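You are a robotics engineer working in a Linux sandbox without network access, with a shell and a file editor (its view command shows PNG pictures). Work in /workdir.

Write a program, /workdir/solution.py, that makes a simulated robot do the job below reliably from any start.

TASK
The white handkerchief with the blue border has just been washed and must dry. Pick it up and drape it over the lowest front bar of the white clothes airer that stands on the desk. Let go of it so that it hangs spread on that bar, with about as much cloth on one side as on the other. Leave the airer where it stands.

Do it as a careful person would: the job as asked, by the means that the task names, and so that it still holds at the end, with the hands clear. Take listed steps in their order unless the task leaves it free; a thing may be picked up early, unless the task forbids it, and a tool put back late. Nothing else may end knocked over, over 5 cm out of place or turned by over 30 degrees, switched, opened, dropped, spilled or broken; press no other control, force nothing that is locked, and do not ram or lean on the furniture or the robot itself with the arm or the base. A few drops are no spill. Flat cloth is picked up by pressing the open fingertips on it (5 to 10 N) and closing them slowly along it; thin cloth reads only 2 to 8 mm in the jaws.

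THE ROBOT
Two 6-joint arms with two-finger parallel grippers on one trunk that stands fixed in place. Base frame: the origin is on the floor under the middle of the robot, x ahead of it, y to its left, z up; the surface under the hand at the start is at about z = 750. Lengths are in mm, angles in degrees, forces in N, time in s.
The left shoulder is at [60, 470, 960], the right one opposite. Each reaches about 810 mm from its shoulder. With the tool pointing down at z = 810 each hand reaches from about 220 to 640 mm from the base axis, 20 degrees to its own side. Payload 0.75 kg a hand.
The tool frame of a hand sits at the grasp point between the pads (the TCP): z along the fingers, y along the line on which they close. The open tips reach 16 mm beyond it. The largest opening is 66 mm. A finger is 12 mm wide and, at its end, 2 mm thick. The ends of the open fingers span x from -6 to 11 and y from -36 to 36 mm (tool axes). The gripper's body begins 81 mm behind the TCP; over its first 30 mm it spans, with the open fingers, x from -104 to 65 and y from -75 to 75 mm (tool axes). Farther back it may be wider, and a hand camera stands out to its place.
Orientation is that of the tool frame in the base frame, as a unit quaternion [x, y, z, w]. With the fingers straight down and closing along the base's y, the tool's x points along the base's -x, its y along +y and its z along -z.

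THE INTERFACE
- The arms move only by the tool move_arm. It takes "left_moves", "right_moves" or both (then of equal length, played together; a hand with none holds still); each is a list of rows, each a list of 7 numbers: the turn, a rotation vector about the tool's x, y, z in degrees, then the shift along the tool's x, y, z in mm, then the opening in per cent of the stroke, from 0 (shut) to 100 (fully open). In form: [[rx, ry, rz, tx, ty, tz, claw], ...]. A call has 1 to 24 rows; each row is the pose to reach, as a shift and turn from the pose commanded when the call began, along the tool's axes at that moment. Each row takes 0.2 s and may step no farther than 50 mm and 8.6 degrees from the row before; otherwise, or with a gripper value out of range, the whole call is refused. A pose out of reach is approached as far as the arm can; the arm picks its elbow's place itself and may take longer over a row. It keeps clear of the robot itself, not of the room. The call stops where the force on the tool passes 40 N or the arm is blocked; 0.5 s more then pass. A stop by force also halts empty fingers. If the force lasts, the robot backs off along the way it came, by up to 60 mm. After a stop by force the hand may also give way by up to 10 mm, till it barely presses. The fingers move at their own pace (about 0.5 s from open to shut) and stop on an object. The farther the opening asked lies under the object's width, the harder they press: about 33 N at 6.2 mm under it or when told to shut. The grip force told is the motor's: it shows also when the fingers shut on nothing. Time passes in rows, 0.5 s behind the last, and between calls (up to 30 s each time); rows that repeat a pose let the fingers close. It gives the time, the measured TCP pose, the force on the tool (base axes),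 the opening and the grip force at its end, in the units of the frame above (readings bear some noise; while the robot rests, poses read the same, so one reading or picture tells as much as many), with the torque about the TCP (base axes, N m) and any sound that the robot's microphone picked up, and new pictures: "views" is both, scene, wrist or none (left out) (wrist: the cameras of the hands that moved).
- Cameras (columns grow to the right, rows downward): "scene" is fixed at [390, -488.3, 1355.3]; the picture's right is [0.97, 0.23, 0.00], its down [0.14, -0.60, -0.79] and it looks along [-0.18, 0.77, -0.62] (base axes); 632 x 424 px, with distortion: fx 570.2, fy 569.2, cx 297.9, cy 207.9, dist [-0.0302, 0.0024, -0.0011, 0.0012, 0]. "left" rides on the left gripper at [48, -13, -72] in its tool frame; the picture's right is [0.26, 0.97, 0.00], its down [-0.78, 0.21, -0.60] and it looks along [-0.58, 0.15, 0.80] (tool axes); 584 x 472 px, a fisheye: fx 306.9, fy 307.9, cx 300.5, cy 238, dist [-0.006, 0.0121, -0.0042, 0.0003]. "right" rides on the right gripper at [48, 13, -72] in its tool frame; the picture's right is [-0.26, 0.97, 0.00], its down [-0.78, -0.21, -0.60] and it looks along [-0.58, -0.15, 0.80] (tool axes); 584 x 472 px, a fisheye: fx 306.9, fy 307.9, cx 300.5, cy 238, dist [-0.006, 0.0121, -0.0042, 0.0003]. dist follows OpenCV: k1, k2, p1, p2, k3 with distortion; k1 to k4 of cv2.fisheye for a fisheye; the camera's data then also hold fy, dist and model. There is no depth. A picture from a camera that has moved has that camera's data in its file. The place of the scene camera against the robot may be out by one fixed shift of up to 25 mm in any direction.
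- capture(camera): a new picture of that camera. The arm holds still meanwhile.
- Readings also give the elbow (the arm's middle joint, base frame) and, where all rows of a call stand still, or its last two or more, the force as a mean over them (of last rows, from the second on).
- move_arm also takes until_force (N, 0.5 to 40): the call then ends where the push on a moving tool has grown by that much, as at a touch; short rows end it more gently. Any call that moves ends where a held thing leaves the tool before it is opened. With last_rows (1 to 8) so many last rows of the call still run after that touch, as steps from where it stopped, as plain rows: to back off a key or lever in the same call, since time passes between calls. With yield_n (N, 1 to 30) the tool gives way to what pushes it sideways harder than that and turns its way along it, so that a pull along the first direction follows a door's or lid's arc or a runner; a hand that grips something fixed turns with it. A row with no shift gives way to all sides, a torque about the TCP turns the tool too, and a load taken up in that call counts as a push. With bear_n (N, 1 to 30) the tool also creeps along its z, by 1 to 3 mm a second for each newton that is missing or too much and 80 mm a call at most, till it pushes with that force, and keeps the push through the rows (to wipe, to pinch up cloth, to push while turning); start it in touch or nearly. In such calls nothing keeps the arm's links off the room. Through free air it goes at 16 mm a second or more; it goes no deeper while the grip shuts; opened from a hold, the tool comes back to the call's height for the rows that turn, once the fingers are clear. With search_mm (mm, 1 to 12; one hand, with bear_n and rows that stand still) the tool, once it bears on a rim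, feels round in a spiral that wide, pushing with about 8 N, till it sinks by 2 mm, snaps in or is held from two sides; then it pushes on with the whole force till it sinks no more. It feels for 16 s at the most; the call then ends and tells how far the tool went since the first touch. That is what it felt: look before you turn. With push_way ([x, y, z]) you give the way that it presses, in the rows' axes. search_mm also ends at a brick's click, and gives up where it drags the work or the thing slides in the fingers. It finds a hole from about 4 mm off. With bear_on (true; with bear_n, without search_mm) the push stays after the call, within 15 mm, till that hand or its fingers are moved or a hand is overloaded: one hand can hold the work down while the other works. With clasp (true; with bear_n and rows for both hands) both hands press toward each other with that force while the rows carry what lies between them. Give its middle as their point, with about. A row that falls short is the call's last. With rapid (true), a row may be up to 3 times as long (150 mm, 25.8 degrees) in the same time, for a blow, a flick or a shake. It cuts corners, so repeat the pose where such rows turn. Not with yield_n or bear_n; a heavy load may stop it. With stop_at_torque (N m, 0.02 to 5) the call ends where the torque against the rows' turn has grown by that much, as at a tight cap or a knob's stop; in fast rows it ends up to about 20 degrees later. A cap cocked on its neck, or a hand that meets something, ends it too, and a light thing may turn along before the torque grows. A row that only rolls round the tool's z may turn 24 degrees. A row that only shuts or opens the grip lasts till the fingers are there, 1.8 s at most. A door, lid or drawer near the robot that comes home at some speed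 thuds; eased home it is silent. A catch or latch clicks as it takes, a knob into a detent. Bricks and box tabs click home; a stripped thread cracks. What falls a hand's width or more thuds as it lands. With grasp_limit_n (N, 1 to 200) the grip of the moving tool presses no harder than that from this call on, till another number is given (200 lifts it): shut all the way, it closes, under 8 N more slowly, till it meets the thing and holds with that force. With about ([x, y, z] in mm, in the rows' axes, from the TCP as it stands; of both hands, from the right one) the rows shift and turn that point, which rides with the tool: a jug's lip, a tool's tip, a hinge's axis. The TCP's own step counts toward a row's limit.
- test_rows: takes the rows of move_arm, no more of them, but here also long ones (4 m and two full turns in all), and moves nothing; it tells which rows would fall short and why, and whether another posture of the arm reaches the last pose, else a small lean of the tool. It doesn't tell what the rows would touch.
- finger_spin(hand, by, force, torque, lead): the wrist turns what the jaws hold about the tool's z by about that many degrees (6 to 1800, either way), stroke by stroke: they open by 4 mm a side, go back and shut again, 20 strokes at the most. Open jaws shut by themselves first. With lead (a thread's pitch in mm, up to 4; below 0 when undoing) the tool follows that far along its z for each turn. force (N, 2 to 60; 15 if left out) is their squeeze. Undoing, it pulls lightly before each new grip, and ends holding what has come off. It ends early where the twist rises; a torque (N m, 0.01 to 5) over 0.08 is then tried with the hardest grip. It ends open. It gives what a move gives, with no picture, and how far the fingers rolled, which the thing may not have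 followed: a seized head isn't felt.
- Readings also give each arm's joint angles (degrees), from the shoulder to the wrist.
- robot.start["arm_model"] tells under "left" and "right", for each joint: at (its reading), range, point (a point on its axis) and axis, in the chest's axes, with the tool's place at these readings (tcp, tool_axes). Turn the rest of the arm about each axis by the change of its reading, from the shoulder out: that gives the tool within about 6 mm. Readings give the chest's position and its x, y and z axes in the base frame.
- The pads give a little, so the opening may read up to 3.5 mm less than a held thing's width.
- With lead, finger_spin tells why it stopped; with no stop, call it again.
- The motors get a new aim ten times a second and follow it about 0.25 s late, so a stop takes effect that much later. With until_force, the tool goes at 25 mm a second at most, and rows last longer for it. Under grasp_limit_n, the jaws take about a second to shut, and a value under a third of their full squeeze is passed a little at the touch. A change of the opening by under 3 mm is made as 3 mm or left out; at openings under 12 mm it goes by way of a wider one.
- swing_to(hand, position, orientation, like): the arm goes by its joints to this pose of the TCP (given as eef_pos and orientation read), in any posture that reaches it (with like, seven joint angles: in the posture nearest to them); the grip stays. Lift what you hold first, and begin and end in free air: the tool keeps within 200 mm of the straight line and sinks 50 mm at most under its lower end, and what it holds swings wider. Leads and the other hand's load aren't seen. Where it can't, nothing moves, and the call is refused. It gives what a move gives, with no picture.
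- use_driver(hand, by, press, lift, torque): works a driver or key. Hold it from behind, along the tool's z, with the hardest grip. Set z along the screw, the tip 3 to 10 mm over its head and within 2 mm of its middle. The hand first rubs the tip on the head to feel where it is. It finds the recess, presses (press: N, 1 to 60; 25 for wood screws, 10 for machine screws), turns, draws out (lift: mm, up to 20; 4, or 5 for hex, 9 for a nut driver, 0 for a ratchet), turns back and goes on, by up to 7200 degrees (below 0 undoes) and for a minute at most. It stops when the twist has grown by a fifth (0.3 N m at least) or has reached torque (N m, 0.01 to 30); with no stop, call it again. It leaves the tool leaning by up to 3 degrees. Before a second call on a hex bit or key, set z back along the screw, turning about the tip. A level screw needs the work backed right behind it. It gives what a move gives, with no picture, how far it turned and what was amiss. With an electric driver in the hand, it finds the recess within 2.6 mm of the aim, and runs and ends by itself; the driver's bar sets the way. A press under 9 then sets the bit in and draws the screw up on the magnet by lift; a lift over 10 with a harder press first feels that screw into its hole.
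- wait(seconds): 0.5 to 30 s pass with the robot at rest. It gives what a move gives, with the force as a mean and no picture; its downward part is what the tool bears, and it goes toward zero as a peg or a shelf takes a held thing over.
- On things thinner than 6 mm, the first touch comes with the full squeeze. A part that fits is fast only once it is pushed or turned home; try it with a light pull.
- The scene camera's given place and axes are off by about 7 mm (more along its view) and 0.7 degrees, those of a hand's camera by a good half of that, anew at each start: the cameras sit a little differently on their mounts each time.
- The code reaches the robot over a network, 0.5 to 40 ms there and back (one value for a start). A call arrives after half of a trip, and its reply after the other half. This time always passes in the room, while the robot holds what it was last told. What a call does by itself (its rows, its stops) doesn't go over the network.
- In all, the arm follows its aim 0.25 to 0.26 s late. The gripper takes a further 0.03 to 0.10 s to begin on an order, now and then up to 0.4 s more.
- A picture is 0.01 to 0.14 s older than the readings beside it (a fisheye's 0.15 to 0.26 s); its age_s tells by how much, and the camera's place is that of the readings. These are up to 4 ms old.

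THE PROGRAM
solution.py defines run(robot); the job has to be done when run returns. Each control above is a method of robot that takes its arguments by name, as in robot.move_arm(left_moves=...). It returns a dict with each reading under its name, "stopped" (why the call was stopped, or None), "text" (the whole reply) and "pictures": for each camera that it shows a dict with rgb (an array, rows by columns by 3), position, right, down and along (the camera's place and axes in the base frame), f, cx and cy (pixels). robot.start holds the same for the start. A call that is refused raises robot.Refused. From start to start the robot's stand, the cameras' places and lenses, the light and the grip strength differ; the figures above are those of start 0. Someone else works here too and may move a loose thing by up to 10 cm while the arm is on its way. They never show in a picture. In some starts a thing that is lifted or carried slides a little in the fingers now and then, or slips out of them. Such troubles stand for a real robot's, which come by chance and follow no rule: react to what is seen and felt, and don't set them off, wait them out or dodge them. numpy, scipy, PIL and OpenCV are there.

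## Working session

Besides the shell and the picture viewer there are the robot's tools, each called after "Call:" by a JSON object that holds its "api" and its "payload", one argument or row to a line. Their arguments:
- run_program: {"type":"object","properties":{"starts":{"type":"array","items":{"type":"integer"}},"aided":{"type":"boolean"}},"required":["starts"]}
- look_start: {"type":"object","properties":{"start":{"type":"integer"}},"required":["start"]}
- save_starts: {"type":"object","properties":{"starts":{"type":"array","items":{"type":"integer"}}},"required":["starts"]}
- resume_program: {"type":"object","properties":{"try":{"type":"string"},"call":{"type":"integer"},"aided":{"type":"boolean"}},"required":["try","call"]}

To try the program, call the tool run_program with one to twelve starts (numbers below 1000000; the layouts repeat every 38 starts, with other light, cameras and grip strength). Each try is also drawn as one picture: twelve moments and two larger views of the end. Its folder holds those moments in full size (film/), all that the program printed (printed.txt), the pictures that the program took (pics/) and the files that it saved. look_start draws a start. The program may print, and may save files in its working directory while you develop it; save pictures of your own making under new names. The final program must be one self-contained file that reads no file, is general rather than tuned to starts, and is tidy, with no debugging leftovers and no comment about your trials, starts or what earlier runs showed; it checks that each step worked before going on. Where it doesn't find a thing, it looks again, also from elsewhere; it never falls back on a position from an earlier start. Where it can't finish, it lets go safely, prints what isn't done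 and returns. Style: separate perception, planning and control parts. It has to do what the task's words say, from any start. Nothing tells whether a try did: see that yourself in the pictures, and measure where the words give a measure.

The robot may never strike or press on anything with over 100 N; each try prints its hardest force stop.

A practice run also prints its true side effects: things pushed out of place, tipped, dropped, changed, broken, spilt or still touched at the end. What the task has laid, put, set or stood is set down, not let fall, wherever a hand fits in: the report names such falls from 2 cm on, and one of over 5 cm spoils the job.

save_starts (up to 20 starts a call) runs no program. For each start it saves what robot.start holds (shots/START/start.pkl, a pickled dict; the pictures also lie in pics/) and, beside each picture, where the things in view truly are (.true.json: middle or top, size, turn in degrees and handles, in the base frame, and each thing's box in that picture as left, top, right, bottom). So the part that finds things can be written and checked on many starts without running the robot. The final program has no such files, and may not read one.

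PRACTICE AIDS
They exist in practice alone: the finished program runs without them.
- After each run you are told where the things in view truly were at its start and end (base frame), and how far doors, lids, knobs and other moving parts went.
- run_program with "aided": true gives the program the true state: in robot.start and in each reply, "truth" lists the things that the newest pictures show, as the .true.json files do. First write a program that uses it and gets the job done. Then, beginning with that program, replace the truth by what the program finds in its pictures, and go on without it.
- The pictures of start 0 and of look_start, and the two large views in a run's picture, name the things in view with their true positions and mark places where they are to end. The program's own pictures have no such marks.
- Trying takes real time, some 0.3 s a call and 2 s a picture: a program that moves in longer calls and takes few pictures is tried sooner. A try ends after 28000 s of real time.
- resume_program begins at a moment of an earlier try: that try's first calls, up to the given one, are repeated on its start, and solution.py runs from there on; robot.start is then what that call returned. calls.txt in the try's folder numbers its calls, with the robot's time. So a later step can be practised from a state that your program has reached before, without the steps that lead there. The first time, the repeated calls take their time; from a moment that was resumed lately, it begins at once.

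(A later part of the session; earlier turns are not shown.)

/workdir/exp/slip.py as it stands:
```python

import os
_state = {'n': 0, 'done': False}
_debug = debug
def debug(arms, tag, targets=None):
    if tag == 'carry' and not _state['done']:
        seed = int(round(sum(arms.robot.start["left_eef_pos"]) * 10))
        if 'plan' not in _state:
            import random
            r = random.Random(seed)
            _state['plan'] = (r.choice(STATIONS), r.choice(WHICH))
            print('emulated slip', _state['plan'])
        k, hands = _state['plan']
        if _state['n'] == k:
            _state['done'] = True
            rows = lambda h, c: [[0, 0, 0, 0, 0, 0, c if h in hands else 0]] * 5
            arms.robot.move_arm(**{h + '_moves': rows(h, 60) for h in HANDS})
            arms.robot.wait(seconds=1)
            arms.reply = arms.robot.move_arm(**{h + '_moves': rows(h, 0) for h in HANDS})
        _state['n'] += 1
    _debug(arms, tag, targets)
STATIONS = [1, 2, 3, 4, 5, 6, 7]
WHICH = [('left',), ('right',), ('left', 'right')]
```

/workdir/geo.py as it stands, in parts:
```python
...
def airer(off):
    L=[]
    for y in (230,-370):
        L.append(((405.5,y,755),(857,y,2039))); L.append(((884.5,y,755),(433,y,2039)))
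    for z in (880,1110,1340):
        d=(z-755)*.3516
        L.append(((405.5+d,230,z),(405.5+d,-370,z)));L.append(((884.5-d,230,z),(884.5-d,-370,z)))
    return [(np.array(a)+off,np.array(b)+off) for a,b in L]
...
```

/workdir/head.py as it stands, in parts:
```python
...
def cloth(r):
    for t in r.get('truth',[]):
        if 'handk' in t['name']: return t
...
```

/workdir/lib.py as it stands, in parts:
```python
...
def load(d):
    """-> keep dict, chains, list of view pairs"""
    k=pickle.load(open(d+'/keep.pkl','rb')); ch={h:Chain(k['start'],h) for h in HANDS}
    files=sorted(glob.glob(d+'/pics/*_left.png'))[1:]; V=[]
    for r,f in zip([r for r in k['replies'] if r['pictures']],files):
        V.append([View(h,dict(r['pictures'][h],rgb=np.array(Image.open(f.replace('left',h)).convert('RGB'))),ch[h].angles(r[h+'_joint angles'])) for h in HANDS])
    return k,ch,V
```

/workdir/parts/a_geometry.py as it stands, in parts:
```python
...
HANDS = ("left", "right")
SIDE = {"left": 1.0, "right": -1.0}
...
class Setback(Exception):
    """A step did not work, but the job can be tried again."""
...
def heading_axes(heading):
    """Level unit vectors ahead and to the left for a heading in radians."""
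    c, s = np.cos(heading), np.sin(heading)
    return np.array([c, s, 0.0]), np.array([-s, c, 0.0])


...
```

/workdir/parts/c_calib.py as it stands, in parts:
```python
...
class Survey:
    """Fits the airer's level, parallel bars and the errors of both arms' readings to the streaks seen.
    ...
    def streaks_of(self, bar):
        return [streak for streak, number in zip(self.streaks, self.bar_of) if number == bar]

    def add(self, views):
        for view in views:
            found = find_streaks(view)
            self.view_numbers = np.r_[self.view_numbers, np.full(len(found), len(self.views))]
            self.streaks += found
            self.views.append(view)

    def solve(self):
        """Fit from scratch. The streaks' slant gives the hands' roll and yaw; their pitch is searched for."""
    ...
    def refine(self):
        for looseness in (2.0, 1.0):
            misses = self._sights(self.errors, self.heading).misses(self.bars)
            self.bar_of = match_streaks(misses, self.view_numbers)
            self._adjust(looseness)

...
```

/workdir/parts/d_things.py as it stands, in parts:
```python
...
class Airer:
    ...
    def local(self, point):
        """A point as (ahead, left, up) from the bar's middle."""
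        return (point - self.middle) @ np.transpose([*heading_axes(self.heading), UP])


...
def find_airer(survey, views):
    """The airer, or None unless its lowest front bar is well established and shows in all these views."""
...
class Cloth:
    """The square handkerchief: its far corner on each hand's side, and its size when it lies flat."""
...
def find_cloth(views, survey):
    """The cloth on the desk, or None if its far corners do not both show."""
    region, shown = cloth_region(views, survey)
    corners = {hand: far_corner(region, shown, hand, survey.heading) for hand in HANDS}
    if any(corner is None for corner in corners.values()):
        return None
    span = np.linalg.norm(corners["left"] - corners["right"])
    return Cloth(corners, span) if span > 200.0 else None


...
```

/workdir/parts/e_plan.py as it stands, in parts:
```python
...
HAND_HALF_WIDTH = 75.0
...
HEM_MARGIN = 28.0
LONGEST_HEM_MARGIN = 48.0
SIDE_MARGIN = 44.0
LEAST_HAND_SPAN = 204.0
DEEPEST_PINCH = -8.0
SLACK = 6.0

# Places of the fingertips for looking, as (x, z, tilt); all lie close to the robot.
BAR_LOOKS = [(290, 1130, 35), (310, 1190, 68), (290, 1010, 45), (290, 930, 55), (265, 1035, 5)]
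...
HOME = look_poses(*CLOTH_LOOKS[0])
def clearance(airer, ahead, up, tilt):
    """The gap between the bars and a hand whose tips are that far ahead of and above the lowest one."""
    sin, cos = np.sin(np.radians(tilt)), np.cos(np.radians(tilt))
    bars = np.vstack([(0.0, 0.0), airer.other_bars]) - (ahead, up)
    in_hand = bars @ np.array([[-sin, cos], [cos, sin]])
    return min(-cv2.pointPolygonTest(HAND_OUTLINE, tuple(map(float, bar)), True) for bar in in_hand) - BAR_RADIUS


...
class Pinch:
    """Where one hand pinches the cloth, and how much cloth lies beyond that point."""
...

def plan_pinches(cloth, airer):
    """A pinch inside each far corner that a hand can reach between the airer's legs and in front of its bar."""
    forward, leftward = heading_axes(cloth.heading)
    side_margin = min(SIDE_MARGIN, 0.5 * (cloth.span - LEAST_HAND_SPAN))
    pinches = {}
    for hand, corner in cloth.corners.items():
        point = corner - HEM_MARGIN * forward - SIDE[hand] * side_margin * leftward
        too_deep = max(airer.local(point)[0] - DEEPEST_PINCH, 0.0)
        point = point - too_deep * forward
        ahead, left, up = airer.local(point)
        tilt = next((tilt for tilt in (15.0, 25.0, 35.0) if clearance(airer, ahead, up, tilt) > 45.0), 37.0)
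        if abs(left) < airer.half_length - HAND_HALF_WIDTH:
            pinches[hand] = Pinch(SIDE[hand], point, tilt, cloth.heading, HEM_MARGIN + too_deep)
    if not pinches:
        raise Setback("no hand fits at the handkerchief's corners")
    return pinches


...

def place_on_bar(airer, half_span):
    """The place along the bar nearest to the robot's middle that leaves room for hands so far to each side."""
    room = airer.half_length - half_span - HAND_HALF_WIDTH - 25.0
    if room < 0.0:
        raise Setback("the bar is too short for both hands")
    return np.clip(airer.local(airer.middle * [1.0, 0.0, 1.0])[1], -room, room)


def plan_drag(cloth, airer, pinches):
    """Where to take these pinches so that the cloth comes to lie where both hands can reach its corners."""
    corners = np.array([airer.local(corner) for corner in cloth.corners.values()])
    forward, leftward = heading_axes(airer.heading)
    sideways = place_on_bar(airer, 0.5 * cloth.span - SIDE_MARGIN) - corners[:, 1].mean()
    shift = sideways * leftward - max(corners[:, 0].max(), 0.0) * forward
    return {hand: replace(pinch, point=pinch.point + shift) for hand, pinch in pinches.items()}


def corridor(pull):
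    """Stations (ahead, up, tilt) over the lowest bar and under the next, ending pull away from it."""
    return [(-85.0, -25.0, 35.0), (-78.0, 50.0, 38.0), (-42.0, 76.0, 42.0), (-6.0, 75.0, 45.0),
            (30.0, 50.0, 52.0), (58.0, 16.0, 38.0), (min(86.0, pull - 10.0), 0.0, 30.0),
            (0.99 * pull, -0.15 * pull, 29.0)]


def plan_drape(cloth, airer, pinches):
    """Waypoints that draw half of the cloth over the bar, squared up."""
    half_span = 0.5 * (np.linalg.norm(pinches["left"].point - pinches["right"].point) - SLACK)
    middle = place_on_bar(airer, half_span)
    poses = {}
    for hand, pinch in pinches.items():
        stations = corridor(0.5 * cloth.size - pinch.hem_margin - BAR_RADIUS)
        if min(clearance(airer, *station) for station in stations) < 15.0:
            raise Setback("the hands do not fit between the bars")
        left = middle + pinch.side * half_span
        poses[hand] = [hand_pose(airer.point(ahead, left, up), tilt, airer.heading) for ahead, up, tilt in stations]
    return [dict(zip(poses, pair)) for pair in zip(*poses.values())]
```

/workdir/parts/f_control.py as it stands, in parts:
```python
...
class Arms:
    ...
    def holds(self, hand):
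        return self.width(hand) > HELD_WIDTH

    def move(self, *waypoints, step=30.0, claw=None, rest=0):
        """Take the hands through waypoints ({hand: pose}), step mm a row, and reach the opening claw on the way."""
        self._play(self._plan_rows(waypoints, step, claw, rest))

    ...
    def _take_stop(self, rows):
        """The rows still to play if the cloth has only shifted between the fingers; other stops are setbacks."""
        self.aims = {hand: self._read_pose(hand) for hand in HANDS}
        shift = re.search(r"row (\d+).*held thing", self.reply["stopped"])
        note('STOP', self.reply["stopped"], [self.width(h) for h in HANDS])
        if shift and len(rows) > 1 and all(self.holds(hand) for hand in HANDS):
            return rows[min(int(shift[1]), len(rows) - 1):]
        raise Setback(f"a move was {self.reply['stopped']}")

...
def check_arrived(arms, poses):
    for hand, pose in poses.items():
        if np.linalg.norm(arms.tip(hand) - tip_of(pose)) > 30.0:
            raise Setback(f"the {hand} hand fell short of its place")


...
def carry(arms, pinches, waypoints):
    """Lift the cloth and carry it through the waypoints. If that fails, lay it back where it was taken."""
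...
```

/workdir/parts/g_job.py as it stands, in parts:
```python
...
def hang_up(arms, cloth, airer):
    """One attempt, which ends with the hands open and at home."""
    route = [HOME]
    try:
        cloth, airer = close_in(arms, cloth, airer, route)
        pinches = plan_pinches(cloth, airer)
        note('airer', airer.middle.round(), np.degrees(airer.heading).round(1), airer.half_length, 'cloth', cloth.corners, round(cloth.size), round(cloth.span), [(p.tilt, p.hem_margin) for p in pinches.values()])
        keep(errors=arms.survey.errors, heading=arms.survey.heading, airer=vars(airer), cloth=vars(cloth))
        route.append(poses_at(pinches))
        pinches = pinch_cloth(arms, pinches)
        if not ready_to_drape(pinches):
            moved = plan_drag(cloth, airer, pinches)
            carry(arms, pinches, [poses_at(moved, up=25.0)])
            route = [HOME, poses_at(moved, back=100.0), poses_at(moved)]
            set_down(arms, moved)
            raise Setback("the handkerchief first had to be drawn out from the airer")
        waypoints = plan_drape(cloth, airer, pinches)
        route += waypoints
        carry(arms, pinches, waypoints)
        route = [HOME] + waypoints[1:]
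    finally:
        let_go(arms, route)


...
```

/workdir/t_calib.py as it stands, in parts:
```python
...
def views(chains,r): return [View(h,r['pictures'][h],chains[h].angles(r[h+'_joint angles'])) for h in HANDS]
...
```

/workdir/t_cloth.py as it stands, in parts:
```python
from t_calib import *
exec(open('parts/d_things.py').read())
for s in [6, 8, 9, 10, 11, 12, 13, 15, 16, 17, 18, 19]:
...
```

```bash
cd /workdir; cp -r parts parts_v27; python3 - <<'EOF'
import re
def sub(path, old, new):
    s = open(path).read()
    assert s.count(old) == 1, (path, old, s.count(old))
    open(path, 'w').write(s.replace(old, new))

sub('parts/d_things.py', "return Cloth(corners, span) if span > 200.0 else None", "return Cloth(corners, span) if span > 100.0 else None")

sub('parts/e_plan.py', "SIDE_MARGIN = 44.0\n", "SIDE_MARGIN = 44.0\nLEAST_SIDE_MARGIN = 25.0\n")
s = open('parts/e_plan.py').read()
a = s.index('def plan_pinches'); b = s.index('def corridor')
s = s[:a] + '''def place_on_bar(airer, half_span):
    """The place along the bar nearest to the robot's middle that leaves room for hands so far to each side."""
    room = airer.half_length - half_span - HAND_HALF_WIDTH - 25.0
    if room < 0.0:
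        raise Setback("the bar is too short for both hands")
    return np.clip(airer.local(airer.middle * [1.0, 0.0, 1.0])[1], -room, room)


def way_to_front(cloth, airer, hand, span):
    """The shift that takes a far corner to its end of an edge of this span, square in front of the bar."""
    left = place_on_bar(airer, 0.5 * span - SIDE_MARGIN) + 0.5 * SIDE[hand] * span
    return (airer.point(FRONT, left, 0.0) - cloth.corners[hand]) * [1.0, 1.0, 0.0]


def plan_pinches(cloth, airer):
    """A pinch inside each far corner that a hand can reach between the airer's legs and in front of its bar.

    Of corners that lie too close together for both hands, the one that is farther out of place is taken.
    """
    forward, leftward = heading_axes(cloth.heading)
    room = 0.5 * (cloth.span - LEAST_HAND_SPAN)
    side_margin = np.clip(room, LEAST_SIDE_MARGIN, SIDE_MARGIN)
    pinches = {}
    for hand, corner in cloth.corners.items():
        point = corner - HEM_MARGIN * forward - SIDE[hand] * side_margin * leftward
        too_deep = max(airer.local(point)[0] - DEEPEST_PINCH, 0.0)
        point = point - too_deep * forward
        ahead, left, up = airer.local(point)
        tilt = next((tilt for tilt in (15.0, 25.0, 35.0) if clearance(airer, ahead, up, tilt) > 45.0), 37.0)
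        if abs(left) < airer.half_length - HAND_HALF_WIDTH:
            pinches[hand] = Pinch(SIDE[hand], point, tilt, cloth.heading, HEM_MARGIN + too_deep)
    if not pinches:
        raise Setback("no hand fits at the handkerchief's corners")
    if room < LEAST_SIDE_MARGIN:
        hand = max(pinches, key=lambda hand: np.linalg.norm(way_to_front(cloth, airer, hand, cloth.size)))
        return {hand: pinches[hand]}
    return pinches


def ready_to_drape(pinches):
    return len(pinches) == len(HANDS) and all(pinch.hem_margin < LONGEST_HEM_MARGIN for pinch in pinches.values())


def plan_drag(cloth, airer, pinches):
    """Where to take these pinches so that the cloth comes to lie spread where both hands can reach its corners."""
    span = cloth.span if len(pinches) == len(HANDS) else cloth.size
    return {hand: replace(pinch, point=pinch.point + way_to_front(cloth, airer, hand, span), heading=airer.heading)
            for hand, pinch in pinches.items()}


''' + s[b:]
s = s.replace("DEEPEST_PINCH = -8.0\n", "DEEPEST_PINCH = -8.0\nFRONT = -10.0\n")
s = s.replace('''    """Waypoints that draw half of the cloth over the bar, squared up."""''', '''    """Waypoints that draw half of the cloth over the bar, squared up: those up to the bar and those beyond."""''')
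s = s.replace('''    return [dict(zip(poses, pair)) for pair in zip(*poses.values())]
''', '''    waypoints = [dict(zip(poses, pair)) for pair in zip(*poses.values())]
    return waypoints[:STATIONS_BEFORE_BAR], waypoints[STATIONS_BEFORE_BAR:]
''')
s = s.replace("SLACK = 6.0\n", "SLACK = 6.0\nSTATIONS_BEFORE_BAR = 3\n")
open('parts/e_plan.py', 'w').write(s)

sub('parts/f_control.py', '''        """The rows still to play if the cloth has only shifted between the fingers; other stops are setbacks."""''',
'''        """The rows still to play after cloth has moved in the fingers; other stops are setbacks."""''')
sub('parts/f_control.py', '''        if shift and len(rows) > 1 and all(self.holds(hand) for hand in HANDS):''', '''        if shift and len(rows) > 1:''')
open('parts/f_control.py', 'a').write('''
def draw_down(arms, waypoints):
    """Draw the cloth down behind the bar. A corner that slips here falls over the bar, so the other goes on."""
    for waypoint in waypoints:
        arms.move(waypoint, step=11.0)
        debug(arms, 'carry', waypoint)
        check_arrived(arms, waypoint)
    for hand in HANDS:
        if not arms.holds(hand):
            print(f"The handkerchief slipped from the {hand} hand over the bar.")

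''')
sub('parts/g_job.py', '''        waypoints = plan_drape(cloth, airer, pinches)
        route += waypoints
        carry(arms, pinches, waypoints)
        route = [HOME] + waypoints[1:]
''', '''        up_to_bar, beyond_bar = plan_drape(cloth, airer, pinches)
        route += up_to_bar
        carry(arms, pinches, up_to_bar)
        route = [HOME] + up_to_bar[1:] + beyond_bar
        draw_down(arms, beyond_bar)
''')
EOF
tail -35 parts/f_control.py | cat -A | grep -n '^\$' | head; sed -i 's/^STATIONS = .*/STATIONS = [4, 4, 5, 6]/; s/^WHICH = .*/WHICH = [("left",), ("right",), ("left",), ("right",), ("left", "right")]/' exp/slip.py; ./xbuild.sh exp/slip.py
cat > summ.py <<'EOF'
import sys, glob, re
for d in sorted(glob.glob(f'runs/{sys.argv[1]}_*')):
    print(d, '|'.join(l.strip()[:110] for l in open(d + '/printed.txt')))
EOF
```

```text
6:$
7:$
23:$
24:$
25:$
35:$
```

Call:
{"api": "run_program", "payload": {
  "starts": [0,1,2,3,4,5,6,7]
}}

```text
start 0: the program ran to its end; ended at 74 s after 34 calls; force stops 0; side effects: none; picture: runs/028_start0/film.png
truly, at the start (base frame, mm): white handkerchief middle [292.0, 1.0, 750.0], its own corners [[142.0, 143.0, 721.0], [147.0, -157.0, 742.0], [451.0, -142.0, 751.0], [428.0, 168.0, 751.0]], 93% lying open; blue check shirt middle [602.0, 417.0, 767.0], its own corners (two of the hem, then the upper outer ends) [[647.0, 238.0, 761.0], [792.0, 469.0, 753.0], [679.0, 543.0, 754.0], [498.0, 288.0, 751.0]], the middle of its top edge [708.0, 352.0, 751.0], 32% lying open; spray bottle trigger middle [667.0, -401.0, 975.0], turned to -0.0 degrees (shut 0.0, open 20.0)
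truly, at the end (base frame, mm): white handkerchief middle [438.0, 19.0, 804.0], its own corners [[408.0, 199.0, 752.0], [332.0, -94.0, 752.0], [454.0, -145.0, 766.0], [500.0, 153.0, 752.0]], 36% lying open
truly, parts that move: spray bottle trigger turns from 0 (shut) to 20 (open) degrees: -0 at the start, -0 to -0 on the way, -0 at the end; lint roller drum turns from 0 (shut) to 360 (open) degrees: -0 at the start, -0 to -0 on the way, -0 at the end; blue peg arm turns from 0 (shut) to 22 (open) degrees: -0 at the start, -0 to -0 on the way, -0 at the end; red peg arm turns from 0 (shut) to 22 (open) degrees: -0 at the start, -0 to -0 on the way, -0 at the end; green peg arm turns from 0 (shut) to 22 (open) degrees: -0 at the start, -0 to -0 on the way, -0 at the end
emulated slip (6, ('right',))
The handkerchief slipped from the right hand over the bar.
Done, the handkerchief hangs: 102% of its width lies on the bar, 51% of its length on the near side.

start 1: the program ran to its end; ended at 82 s after 36 calls; force stops 0; side effects: none; picture: runs/028_start1/film.png
truly, at the start (base frame, mm): white handkerchief middle [242.0, -49.0, 750.0], its own corners [[92.0, 93.0, 721.0], [97.0, -207.0, 742.0], [401.0, -192.0, 751.0], [378.0, 118.0, 751.0]], 93% lying open; blue check shirt middle [551.0, 367.0, 767.0], its own corners (two of the hem, then the upper outer ends) [[597.0, 188.0, 761.0], [742.0, 419.0, 753.0], [629.0, 493.0, 754.0], [448.0, 239.0, 751.0]], the middle of its top edge [658.0, 302.0, 751.0], 32% lying open
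truly, at the end (base frame, mm): white handkerchief middle [363.0, 5.0, 795.0], its own corners [[235.0, 145.0, 755.0], [266.0, -155.0, 752.0], [430.0, -134.0, 852.0], [423.0, 122.0, 901.0]], 54% lying open; clothes airer middle [595.0, -120.0, 1399.0], turned -90.0 degrees
truly, parts that move: lint roller drum turns from 0 (shut) to 360 (open) degrees: -0 at the start, -0 to -0 on the way, -0 at the end; blue peg arm turns from 0 (shut) to 22 (open) degrees: -0 at the start, -0 to -0 on the way, -0 at the end; red peg arm turns from 0 (shut) to 22 (open) degrees: -0 at the start, -0 to -0 on the way, -0 at the end; green peg arm turns from 0 (shut) to 22 (open) degrees: -0 at the start, -0 to -0 on the way, -0 at the end
emulated slip (4, ('left', 'right'))
The handkerchief slipped from the left hand over the bar.
The handkerchief slipped from the right hand over the bar.
Done, the handkerchief hangs: 87% of its width lies on the bar, 46% of its length on the near side.

start 2: the program ran to its end; ended at 74 s after 34 calls; force stops 0; side effects: none; picture: runs/028_start2/film.png
truly, at the start (base frame, mm): white handkerchief middle [292.0, -49.0, 750.0], its own corners [[142.0, 93.0, 721.0], [147.0, -207.0, 742.0], [451.0, -192.0, 751.0], [428.0, 118.0, 751.0]], 93% lying open; spray bottle trigger middle [667.0, -451.0, 975.0], turned to -0.0 degrees (shut 0.0, open 20.0); blue check shirt middle [602.0, 367.0, 767.0], its own corners (two of the hem, then the upper outer ends) [[647.0, 188.0, 761.0], [792.0, 419.0, 753.0], [679.0, 493.0, 754.0], [498.0, 238.0, 751.0]], the middle of its top edge [708.0, 302.0, 751.0], 32% lying open; clothes airer middle [645.0, -120.0, 1399.0], turned -90.0 degrees
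truly, at the end (base frame, mm): white handkerchief middle [416.0, -17.0, 799.0], its own corners [[317.0, 143.0, 755.0], [300.0, -158.0, 752.0], [473.0, -164.0, 819.0], [458.0, 132.0, 812.0]], 49% lying open
truly, parts that move: spray bottle trigger turns from 0 (shut) to 20 (open) degrees: -0 at the start, -0 to -0 on the way, -0 at the end; lint roller drum turns from 0 (shut) to 360 (open) degrees: -0 at the start, -0 to -0 on the way, -0 at the end; blue peg arm turns from 0 (shut) to 22 (open) degrees: -0 at the start, -0 to -0 on the way, -0 at the end; red peg arm turns from 0 (shut) to 22 (open) degrees: -0 at the start, -0 to -0 on the way, -0 at the end; green peg arm turns from 0 (shut) to 22 (open) degrees: -0 at the start, -0 to -0 on the way, -0 at the end
emulated slip (5, ('left', 'right'))
The handkerchief slipped from the left hand over the bar.
The handkerchief slipped from the right hand over the bar.
Done, the handkerchief hangs: 97% of its width lies on the bar, 58% of its length on the near side.

start 3: the program ran to its end; ended at 134 s after 56 calls; force stops 0; side effects: none; picture: runs/028_start3/film.png
truly, at the start (base frame, mm): white handkerchief middle [292.0, 1.0, 750.0], its own corners [[142.0, 143.0, 721.0], [147.0, -157.0, 742.0], [451.0, -142.0, 751.0], [428.0, 168.0, 751.0]], 93% lying open; spray bottle trigger middle [667.0, -401.0, 975.0], turned to -0.0 degrees (shut 0.0, open 20.0)
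truly, at the end (base frame, mm): white handkerchief middle [428.0, -12.0, 805.0], its own corners [[321.0, 122.0, 755.0], [358.0, -176.0, 753.0], [462.0, -135.0, 751.0], [445.0, 153.0, 798.0]], 40% lying open
truly, parts that move: spray bottle trigger turns from 0 (shut) to 20 (open) degrees: -0 at the start, -0 to -0 on the way, -0 at the end; lint roller drum turns from 0 (shut) to 360 (open) degrees: -0 at the start, -0 to -0 on the way, -0 at the end; blue peg arm turns from 0 (shut) to 22 (open) degrees: -0 at the start, -0 to -0 on the way, -0 at the end; red peg arm turns from 0 (shut) to 22 (open) degrees: -0 at the start, -0 to -0 on the way, -0 at the end; green peg arm turns from 0 (shut) to 22 (open) degrees: -0 at the start, -0 to -0 on the way, -0 at the end
Starting over: the hands do not fit between the bars
emulated slip (6, ('left',))
The handkerchief slipped from the left hand over the bar.
Done, the handkerchief hangs: 99% of its width lies on the bar, 56% of its length on the near side.

start 4: the program ran to its end; ended at 74 s after 33 calls; force stops 0; side effects: none; picture: runs/028_start4/film.png
truly, at the start (base frame, mm): white handkerchief middle [242.0, -49.0, 750.0], its own corners [[92.0, 93.0, 721.0], [97.0, -207.0, 742.0], [401.0, -192.0, 751.0], [378.0, 118.0, 751.0]], 93% lying open; spray bottle trigger middle [617.0, -451.0, 975.0], turned to -0.0 degrees (shut 0.0, open 20.0); clothes airer middle [595.0, -120.0, 1399.0], turned -90.0 degrees; blue check shirt middle [552.0, 367.0, 767.0], its own corners (two of the hem, then the upper outer ends) [[597.0, 188.0, 761.0], [742.0, 419.0, 753.0], [629.0, 493.0, 754.0], [448.0, 238.0, 751.0]], the middle of its top edge [658.0, 302.0, 751.0], 32% lying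 open; spray bottle middle [630.0, -485.0, 885.0], turned -70.0 degrees
truly, at the end (base frame, mm): white handkerchief middle [386.0, -37.0, 806.0], its own corners [[287.0, 93.0, 755.0], [336.0, -203.0, 753.0], [438.0, -167.0, 751.0], [396.0, 129.0, 779.0]], 35% lying open; clothes airer middle [595.0, -120.0, 1399.0], turned -90.0 degrees
truly, parts that move: spray bottle trigger turns from 0 (shut) to 20 (open) degrees: -0 at the start, -0 to -0 on the way, -0 at the end; lint roller drum turns from 0 (shut) to 360 (open) degrees: -0 at the start, -0 to -0 on the way, -0 at the end; blue peg arm turns from 0 (shut) to 22 (open) degrees: -0 at the start, -0 to -0 on the way, -0 at the end; red peg arm turns from 0 (shut) to 22 (open) degrees: -0 at the start, -0 to -0 on the way, -0 at the end; green peg arm turns from 0 (shut) to 22 (open) degrees: -0 at the start, -0 to -0 on the way, -0 at the end
emulated slip (6, ('left',))
The handkerchief slipped from the left hand over the bar.
Done, the handkerchief hangs: 98% of its width lies on the bar, 44% of its length on the near side.

start 5: the program ran to its end; ended at 310 s after 136 calls; force stops 0; side effects: none; picture: runs/028_start5/film.png
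truly, at the start (base frame, mm): white handkerchief middle [292.0, -49.0, 750.0], its own corners [[142.0, 93.0, 721.0], [147.0, -207.0, 742.0], [451.0, -192.0, 751.0], [428.0, 118.0, 751.0]], 93% lying open; spray bottle trigger middle [667.0, -451.0, 975.0], turned to -0.0 degrees (shut 0.0, open 20.0)
truly, at the end (base frame, mm): white handkerchief middle [459.0, 3.0, 806.0], its own corners [[424.0, 169.0, 754.0], [381.0, -130.0, 752.0], [513.0, -159.0, 751.0], [526.0, 146.0, 759.0]], 39% lying open
truly, parts that move: spray bottle trigger turns from 0 (shut) to 20 (open) degrees: -0 at the start, -0 to -0 on the way, -0 at the end; lint roller drum turns from 0 (shut) to 360 (open) degrees: -0 at the start, -0 to -0 on the way, -0 at the end; blue peg arm turns from 0 (shut) to 22 (open) degrees: -0 at the start, -0 to -0 on the way, -0 at the end; red peg arm turns from 0 (shut) to 22 (open) degrees: -0 at the start, -0 to -0 on the way, -0 at the end; green peg arm turns from 0 (shut) to 22 (open) degrees: -0 at the start, -0 to -0 on the way, -0 at the end
emulated slip (4, ('left', 'right'))
The handkerchief slipped from the left hand over the bar.
The handkerchief slipped from the right hand over the bar.
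Starting over: the handkerchief did not stay on the bar
Starting over: the handkerchief first had to be drawn out from the airer
Starting over: the handkerchief first had to be drawn out from the airer
Starting over: the handkerchief first had to be drawn out from the airer
Done, the handkerchief hangs: 102% of its width lies on the bar, 43% of its length on the near side.

start 6: the program ran to its end; ended at 72 s after 35 calls; force stops 0; side effects: none; picture: runs/028_start6/film.png
truly, at the start (base frame, mm): white handkerchief middle [292.0, 1.0, 750.0], its own corners [[142.0, 143.0, 721.0], [147.0, -157.0, 742.0], [451.0, -142.0, 751.0], [428.0, 168.0, 751.0]], 93% lying open; blue check shirt middle [602.0, 417.0, 767.0], its own corners (two of the hem, then the upper outer ends) [[647.0, 238.0, 761.0], [792.0, 469.0, 753.0], [679.0, 543.0, 754.0], [498.0, 288.0, 751.0]], the middle of its top edge [708.0, 352.0, 751.0], 32% lying open
truly, at the end (base frame, mm): white handkerchief middle [436.0, -19.0, 807.0], its own corners [[332.0, 109.0, 755.0], [393.0, -188.0, 753.0], [496.0, -139.0, 751.0], [454.0, 146.0, 778.0]], 37% lying open
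truly, parts that move: spray bottle trigger turns from 0 (shut) to 20 (open) degrees: -0 at the start, -0 to -0 on the way, -0 at the end; lint roller drum turns from 0 (shut) to 360 (open) degrees: -0 at the start, -0 to -0 on the way, -0 at the end; blue peg arm turns from 0 (shut) to 22 (open) degrees: -0 at the start, -0 to -0 on the way, -0 at the end; red peg arm turns from 0 (shut) to 22 (open) degrees: -0 at the start, -0 to -0 on the way, -0 at the end; green peg arm turns from 0 (shut) to 22 (open) degrees: -0 at the start, -0 to -0 on the way, -0 at the end
emulated slip (4, ('left',))
The handkerchief slipped from the left hand over the bar.
Done, the handkerchief hangs: 97% of its width lies on the bar, 53% of its length on the near side.

start 7: the program ran to its end; ended at 69 s after 33 calls; force stops 0; side effects: none; picture: runs/028_start7/film.png
truly, at the start (base frame, mm): white handkerchief middle [242.0, -49.0, 750.0], its own corners [[92.0, 93.0, 721.0], [97.0, -207.0, 742.0], [401.0, -192.0, 751.0], [378.0, 118.0, 751.0]], 93% lying open; blue check shirt middle [552.0, 367.0, 767.0], its own corners (two of the hem, then the upper outer ends) [[597.0, 188.0, 761.0], [742.0, 419.0, 753.0], [629.0, 493.0, 754.0], [448.0, 238.0, 751.0]], the middle of its top edge [658.0, 302.0, 751.0], 32% lying open; clothes airer middle [595.0, -120.0, 1399.0], turned -90.0 degrees; spray bottle middle [630.0, -485.0, 885.0], turned -70.0 degrees
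truly, at the end (base frame, mm): white handkerchief middle [374.0, 27.0, 809.0], its own corners [[330.0, 172.0, 764.0], [268.0, -79.0, 752.0], [399.0, -152.0, 822.0], [440.0, 132.0, 752.0]], 36% lying open; clothes airer middle [595.0, -120.0, 1399.0], turned -90.0 degrees
truly, parts that move: lint roller drum turns from 0 (shut) to 360 (open) degrees: -0 at the start, -0 to -0 on the way, -0 at the end; blue peg arm turns from 0 (shut) to 22 (open) degrees: -0 at the start, -0 to -0 on the way, -0 at the end; red peg arm turns from 0 (shut) to 22 (open) degrees: -0 at the start, -0 to -0 on the way, -0 at the end; green peg arm turns from 0 (shut) to 22 (open) degrees: -0 at the start, -0 to -0 on the way, -0 at the end
emulated slip (4, ('right',))
The handkerchief slipped from the right hand over the bar.
Done, the handkerchief hangs: 101% of its width lies on the bar, 46% of its length on the near side.
```

```bash
cd /workdir; cat lib.py; cat t_end.py; grep -n "survey\|airer" runs/028_start3/log.txt; ls runs/028_start1/pics | tail -8; ls runs/028_start3/pics | head -30
```

```text
import pickle, glob, time, sys, numpy as np
from PIL import Image
exec(''.join(open(f).read() for f in sorted(glob.glob('parts/[a-e]_*.py'))))
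np.set_printoptions(linewidth=200,suppress=True,precision=1)
def load(d):
    """-> keep dict, chains, list of view pairs"""
    k=pickle.load(open(d+'/keep.pkl','rb')); ch={h:Chain(k['start'],h) for h in HANDS}
    files=sorted(glob.glob(d+'/pics/*_left.png'))[1:]; V=[]
    for r,f in zip([r for r in k['replies'] if r['pictures']],files):
        V.append([View(h,dict(r['pictures'][h],rgb=np.array(Image.open(f.replace('left',h)).convert('RGB'))),ch[h].angles(r[h+'_joint angles'])) for h in HANDS])
    return k,ch,V
from lib import *
for d in sorted(sum([glob.glob('runs/%s_*' % a) for a in sys.argv[1:]], [])):
    k,ch,V=load(d); S=Survey(ch); S.errors=k['errors']; S.heading=k['heading']; A=Airer(**k['airer'])
    print(d[5:], 'end', measure_drape(sum(V[-3:],[]),S,A), 'one', measure_drape(V[-3],S,A), 'two', measure_drape(V[-3]+V[-2],S,A), 'flat', measure_drape(V[4],S,A))
1:survey [24  8  9 10  8  7  5] 0.5
2:airer [443. -66. 876.] 0.5 280.0 cloth {'left': array([429. , 165.3, 751. ]), 'right': array([ 456.3, -135.3,  751. ])} 303 302 [(37.0, 28.0), (37.0, 28.0)]
13:survey [20  8  9 10  8  6  5] 0.3
14:survey [42 17 14 18 13 10 13] 0.2
15:airer [444. -68. 877.] 0.2 290.0 cloth {'left': array([428.3, 159.3, 751. ]), 'right': array([ 454.3, -118. ,  751. ])} 303 279 [(37.0, 28.0), (37.0, 28.0)]
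046_left.json
046_left.png
046_right.json
046_right.png
047_left.json
047_left.png
047_right.json
047_right.png
000_left.json
000_left.png
000_right.json
000_right.png
000_scene.json
000_scene.png
002_left.json
002_left.png
002_right.json
002_right.png
003_left.json
003_left.png
003_right.json
003_right.png
005_left.json
005_left.png
005_right.json
005_right.png
006_left.json
006_left.png
006_right.json
006_right.png
007_left.json
007_left.png
007_right.json
007_right.png
009_left.json
009_left.png
009_right.json
009_right.png
```

View /workdir/runs/028_start1/film.png

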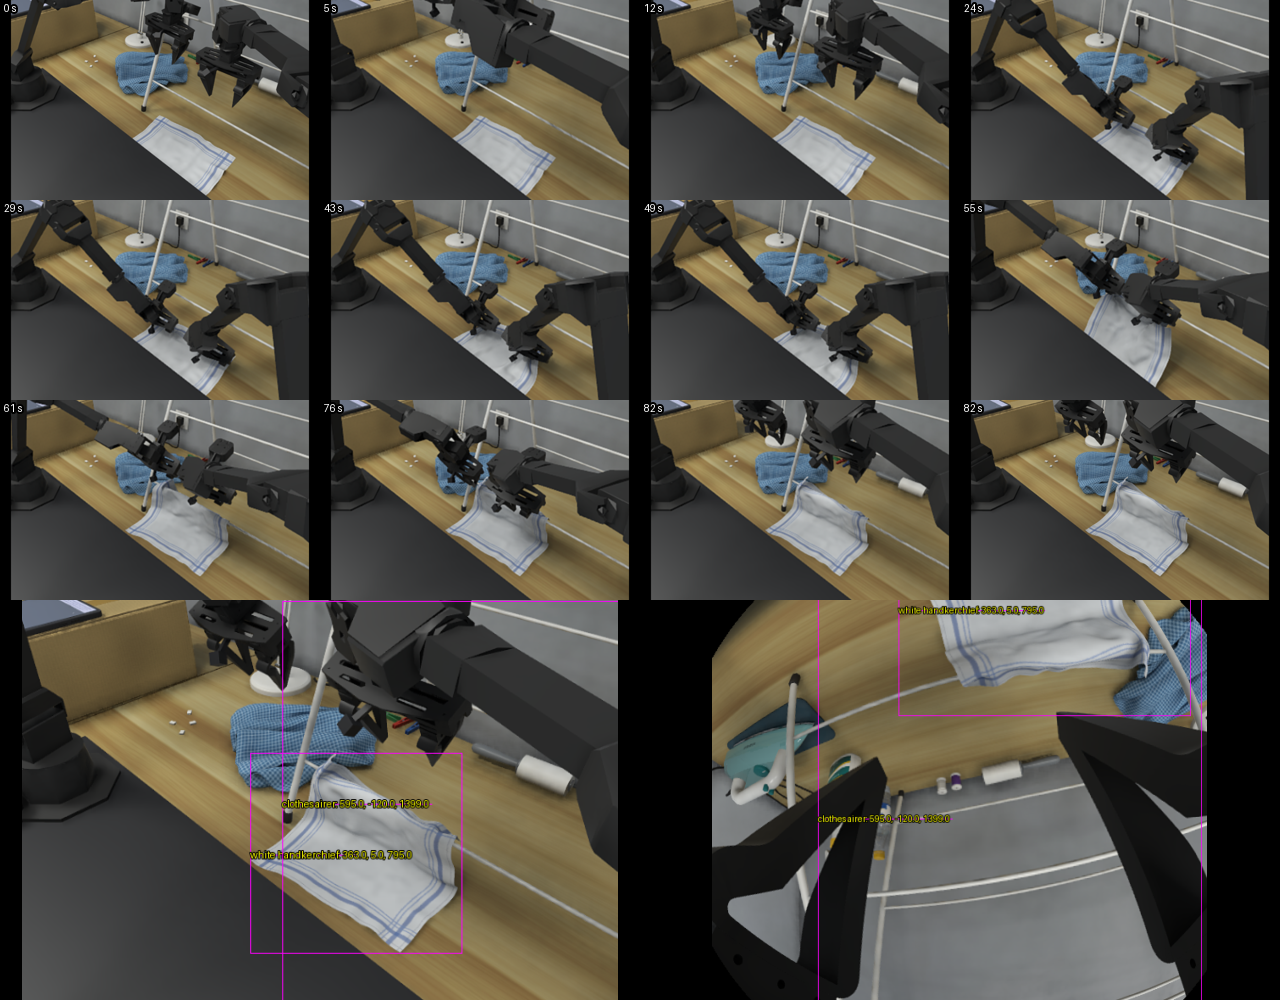

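```bash
cd /workdir; cat > t_sv.py <<'EOF'
from lib import *
k,ch,V=load(sys.argv[1])
S=Survey(ch)
for v in V[:5]: S.add(v)
S.solve()
print(S.bars, np.bincount(S.bar_of+1))
for v in V[6:8]:
    S.add(v); S.refine()
    print(S.bars, np.bincount(S.bar_of+1))
A=find_airer(S,[])
print([round(clearance(A,*s)) for s in corridor(119)])
for b in range(len(S.bars)):
    print(b, [(S.views.index(s.view), round(s.strength,1)) for s in S.streaks_of(b)])
EOF
python3 t_sv.py runs/028_start3; python3 t_sv.py runs/027_start101;  python3 t_sv.py runs/027_start100
```

```text
[[ 446.1  875.4]
 [ 522.5 1111.9]
 [ 842.6  879.5]
 [ 755.7 1113.5]
 [ 557.1 1304.8]
 [ 524.5  878. ]] [24  8  9 10  8  7  5]
[[ 444.4  876.3]
 [ 521.7 1111.6]
 [ 838.7  879.9]
 [ 752.8 1112.9]
 [ 556.7 1304.2]
 [ 522.1  879.3]] [31 10  9 12 10  7  4]
[[ 442.   876.4]
 [ 520.8 1110.5]
 [ 835.6  878.5]
 [ 751.  1111.1]
 [ 556.8 1303. ]
 [ 519.6  878.9]] [40 12  9 14 12  7  4]
[71, 85, 82, 70, 52, 19, -2, 9]
0 [(0, np.float32(1.2)), (1, np.float32(1.4)), (4, np.float32(1.4)), (5, np.float32(1.8)), (6, np.float32(1.6)), (7, np.float32(1.8)), (8, np.float32(0.6)), (9, np.float32(0.8)), (10, np.float32(0.8)), (11, np.float32(0.5)), (12, np.float32(1.1)), (13, np.float32(1.4))]
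1 [(0, np.float32(0.6)), (1, np.float32(0.9)), (2, np.float32(1.4)), (3, np.float32(1.8)), (4, np.float32(0.6)), (5, np.float32(0.9)), (6, np.float32(0.7)), (7, np.float32(0.9)), (8, np.float32(0.2))]
2 [(0, np.float32(0.4)), (1, np.float32(0.5)), (2, np.float32(0.2)), (3, np.float32(0.8)), (4, np.float32(0.6)), (5, np.float32(0.4)), (6, np.float32(0.7)), (7, np.float32(0.5)), (8, np.float32(0.5)), (9, np.float32(0.6)), (10, np.float32(0.4)), (11, np.float32(0.7)), (12, np.float32(0.4)), (13, np.float32(0.8))]
3 [(0, np.float32(0.4)), (1, np.float32(0.6)), (2, np.float32(1.1)), (3, np.float32(1.0)), (4, np.float32(0.4)), (5, np.float32(0.5)), (6, np.float32(0.3)), (7, np.float32(0.4)), (10, np.float32(0.4)), (11, np.float32(0.6)), (12, np.float32(0.2)), (13, np.float32(0.2))]
4 [(0, np.float32(0.5)), (1, np.float32(0.3)), (2, np.float32(0.4)), (3, np.float32(0.5)), (4, np.float32(0.4)), (6, np.float32(0.3)), (7, np.float32(0.1))]
5 [(1, np.float32(0.3)), (3, np.float32(0.3)), (7, np.float32(0.3)), (9, np.float32(0.2))]
[[ 447.2  868.5]
 [ 536.1 1100.4]
 [ 849.6  859. ]
 [ 771.4 1096.1]
 [ 626.1 1337.2]
 [ 693.1 1335.2]] [21  8 10  9  8  8  8]
[[ 446.8  869.7]
 [ 535.  1101.4]
 [ 844.7  862.5]
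 [ 766.5 1098. ]
 [ 623.1 1337.3]
 [ 689.8 1335.4]] [27 10 10 11 10  8  8]
[[ 444.6  868.7]
 [ 533.7 1099.5]
 [ 837.5  861.7]
 [ 763.6 1095.5]
 [ 622.5 1334.8]
 [ 688.8 1332.6]] [35 12 10 13 11  8  8]
[71, 85, 82, 70, 52, 34, 40, 36]
0 [(0, np.float32(1.1)), (1, np.float32(1.2)), (4, np.float32(1.4)), (5, np.float32(1.8)), (6, np.float32(1.5)), (7, np.float32(1.9)), (8, np.float32(0.7)), (9, np.float32(0.6)), (10, np.float32(0.8)), (11, np.float32(0.5)), (12, np.float32(0.7)), (13, np.float32(0.9))]
1 [(0, np.float32(0.4)), (1, np.float32(0.7)), (2, np.float32(1.3)), (3, np.float32(1.7)), (4, np.float32(0.4)), (5, np.float32(0.8)), (6, np.float32(0.4)), (7, np.float32(0.8)), (8, np.float32(0.5)), (9, np.float32(0.5))]
2 [(0, np.float32(0.6)), (1, np.float32(0.5)), (3, np.float32(0.6)), (4, np.float32(0.7)), (5, np.float32(0.6)), (6, np.float32(0.8)), (7, np.float32(0.6)), (8, np.float32(0.3)), (9, np.float32(0.7)), (10, np.float32(0.3)), (11, np.float32(0.6)), (12, np.float32(0.3)), (13, np.float32(0.7))]
3 [(0, np.float32(0.3)), (1, np.float32(0.7)), (2, np.float32(1.0)), (3, np.float32(1.0)), (4, np.float32(0.3)), (5, np.float32(0.7)), (6, np.float32(0.3)), (7, np.float32(0.6)), (10, np.float32(0.3)), (11, np.float32(0.6)), (12, np.float32(0.3))]
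4 [(0, np.float32(0.4)), (1, np.float32(0.9)), (2, np.float32(0.3)), (3, np.float32(0.6)), (4, np.float32(0.3)), (5, np.float32(0.7)), (6, np.float32(0.2)), (7, np.float32(0.5))]
5 [(0, np.float32(0.3)), (1, np.float32(0.8)), (2, np.float32(0.3)), (3, np.float32(0.6)), (4, np.float32(0.2)), (5, np.float32(0.5)), (6, np.float32(0.1)), (7, np.float32(0.4))]
[[ 389.3  867.7]
 [ 475.9 1099.1]
 [ 787.8  861.3]
 [ 708.9 1096.4]
 [ 629.9 1333.6]] [19  8  9 10  8  8]
[[ 391.8  869.3]
 [ 476.4 1102.2]
 [ 790.3  865.6]
 [ 708.5 1100.7]
 [ 628.6 1337. ]] [25 10  9 12 10  8]
[[ 392.8  868.7]
 [ 476.7 1102.2]
 [ 791.2  865.7]
 [ 708.7 1101. ]
 [ 628.7 1337.4]] [33 12  9 14 12  8]
[71, 85, 82, 70, 52, 35, 40, 36]
0 [(0, np.float32(1.1)), (1, np.float32(1.3)), (4, np.float32(1.2)), (5, np.float32(1.9)), (6, np.float32(1.3)), (7, np.float32(2.4)), (8, np.float32(0.7)), (9, np.float32(1.0)), (10, np.float32(0.7)), (11, np.float32(0.8)), (12, np.float32(0.8)), (13, np.float32(0.9))]
1 [(0, np.float32(0.4)), (1, np.float32(0.7)), (2, np.float32(1.3)), (3, np.float32(2.1)), (4, np.float32(0.4)), (5, np.float32(1.0)), (6, np.float32(0.4)), (7, np.float32(0.8)), (9, np.float32(0.4))]
2 [(0, np.float32(0.3)), (1, np.float32(0.7)), (2, np.float32(0.9)), (3, np.float32(0.5)), (4, np.float32(0.5)), (5, np.float32(0.7)), (6, np.float32(0.6)), (7, np.float32(0.7)), (8, np.float32(0.3)), (9, np.float32(0.7)), (10, np.float32(0.3)), (11, np.float32(0.7)), (12, np.float32(0.4)), (13, np.float32(0.8))]
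3 [(0, np.float32(0.4)), (1, np.float32(0.7)), (2, np.float32(1.2)), (3, np.float32(1.1)), (4, np.float32(0.4)), (5, np.float32(0.8)), (6, np.float32(0.3)), (7, np.float32(0.6)), (10, np.float32(0.3)), (11, np.float32(0.6)), (12, np.float32(0.2)), (13, np.float32(0.2))]
4 [(0, np.float32(0.3)), (1, np.float32(0.9)), (2, np.float32(0.2)), (3, np.float32(0.6)), (4, np.float32(0.2)), (5, np.float32(0.6)), (6, np.float32(0.2)), (7, np.float32(0.5))]
```

```bash
cd /workdir; cat > t_bars.py <<'EOF'
from lib import *
from multiprocessing import Pool
def one(d):
    try: k,ch,V=load(d)
    except Exception as e: return d, []
    S=Survey(ch)
    for v in V[:5]: S.add(v)
    S.solve()
    x0 = 396 if S.bars[np.argmax([sum(s.strength for s in S.streaks_of(b)) for b in range(len(S.bars))]),0] < 420 else 446
    real = np.array([(0,872),(81,1105),(162,1338),(397,872),(316,1105),(235,1338)], float) + (x0,0)
    out=[]
    for b,p in enumerate(S.bars):
        dist=np.linalg.norm(real-p,axis=1)
        out.append((int(dist.argmin()) if dist.min()<35 else -1, round(float(sum(s.strength for s in S.streaks_of(b))),1), len(S.streaks_of(b)), (p-(x0,0)).round().tolist()))
    return d,out
if __name__=='__main__':
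    ds=sorted(sum([glob.glob('runs/%s_*' % a) for a in sys.argv[1:]], []))
    R=Pool(4).map(one,ds)
    import collections
    by=collections.defaultdict(list)
    for d,out in R:
        for i,s,n,p in out:
            by[i].append(s)
            if i<0: print(d,s,n,p)
    for i in sorted(by): print(i,len(by[i]),np.percentile(by[i],[0,10,50,100]))
EOF
nproc; time OMP_NUM_THREADS=1 python3 t_bars.py 022 024 025 026 027 028
```

```text
2
runs/026_start3 0.9 4 [-175.0, 1018.0]
runs/026_start3 2.5 7 [110.0, 1307.0]
runs/026_start4 2.9 6 [117.0, 1300.0]
runs/026_start7 2.2 6 [120.0, 1300.0]
runs/028_start3 2.6 7 [111.0, 1305.0]
runs/028_start3 1.3 5 [78.0, 878.0]
runs/028_start4 4.0 5 [8.0, 1149.0]
runs/028_start4 4.3 6 [436.0, 850.0]
runs/028_start7 2.1 6 [119.0, 1298.0]
-1 9 [0.9 1.2 2.5 4.3]
0 44 [ 9.   9.9 10.3 10.9]
1 44 [7.2 7.4 8.  9.6]
2 35 [2.9 3.3 3.8 4.7]
3 43 [4.2 4.7 5.2 6.4]
4 43 [4.7 4.8 5.3 7.1]
5 35 [2.8 3.1 3.5 4.6]
real	1m20.818s
user	2m30.310s
sys	0m3.401s
```

```bash
cd /workdir; python3 t_sv.py runs/028_start4; grep -n "survey\|airer" runs/028_start4/log.txt runs/026_start4/log.txt; python3 t_sv.py runs/026_start4 | head -8
```

```text
[[ 385.6  874.7]
 [ 458.6 1109.3]
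 [ 403.8 1148.6]
 [ 565.8 1325. ]
 [ 831.8  850.2]] [31  7  7  5  7  6]
[[ 382.9  875.3]
 [ 457.8 1108.6]
 [ 402.8 1147.8]
 [ 562.3 1322.7]
 [ 823.4  852.6]] [43  9  6  5  6  5]
[[ 382.5  874.6]
 [ 458.4 1107.6]
 [ 403.3 1146.7]
 [ 561.6 1321.1]
 [ 821.3  852.1]] [53 11  6  5  6  6]
[71, 85, 52, 28, 42, 35, 40, 36]
0 [(1, np.float32(1.5)), (4, np.float32(1.2)), (5, np.float32(2.1)), (6, np.float32(1.5)), (7, np.float32(2.4)), (8, np.float32(1.0)), (9, np.float32(0.9)), (10, np.float32(0.8)), (11, np.float32(0.4)), (12, np.float32(1.1)), (13, np.float32(1.2))]
1 [(0, np.float32(0.4)), (1, np.float32(0.8)), (3, np.float32(2.1)), (5, np.float32(1.0)), (7, np.float32(1.1)), (8, np.float32(0.6))]
2 [(0, np.float32(0.4)), (1, np.float32(0.8)), (2, np.float32(1.1)), (3, np.float32(1.2)), (7, np.float32(0.5))]
3 [(0, np.float32(0.5)), (1, np.float32(0.8)), (2, np.float32(0.4)), (3, np.float32(0.8)), (4, np.float32(0.4)), (6, np.float32(0.3))]
4 [(1, np.float32(0.6)), (3, np.float32(0.7)), (5, np.float32(0.6)), (6, np.float32(0.9)), (9, np.float32(0.8)), (10, np.float32(0.4))]
runs/028_start4/log.txt:1:survey [31  7  7  5  7  6] 0.7
runs/028_start4/log.txt:2:airer [384. -80. 875.] 0.8 265.0 cloth {'left': array([377. , 133.3, 751. ]), 'right': array([ 393.7, -186. ,  751. ])} 312 320 [(37.0, 28.0), (37.0, 28.0)]
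runs/026_start4/log.txt:1:survey [26  9  7  9  8  6] -0.4
runs/026_start4/log.txt:2:airer [391. -83. 875.] -0.4 260.0 cloth {'left': array([378.3, 123.3, 751. ]), 'right': array([ 402.3, -195.3,  751. ])} 307 320 [(37.0, 28.0), (37.0, 28.0)]
runs/026_start4/log.txt:31:survey [29  7  9  9  8  3] -0.5
runs/026_start4/log.txt:32:airer [ 392. -118.  876.] -0.5 295.0 cloth {'left': array([389. , 113.3, 751. ]), 'right': array([ 393., -214.,  751.])} 309 327 [(37.0, 28.0), (37.0, 28.0)]
[[ 474.1 1110.3]
 [ 396.5  875.6]
 [ 786.3  877.5]
 [ 703.4 1109.9]
 [ 513.2 1299.7]] [26  9  7  9  8  6]
[[ 471.9 1107.1]
 [ 390.6  876.1]
 [ 775.5  875.1]
```

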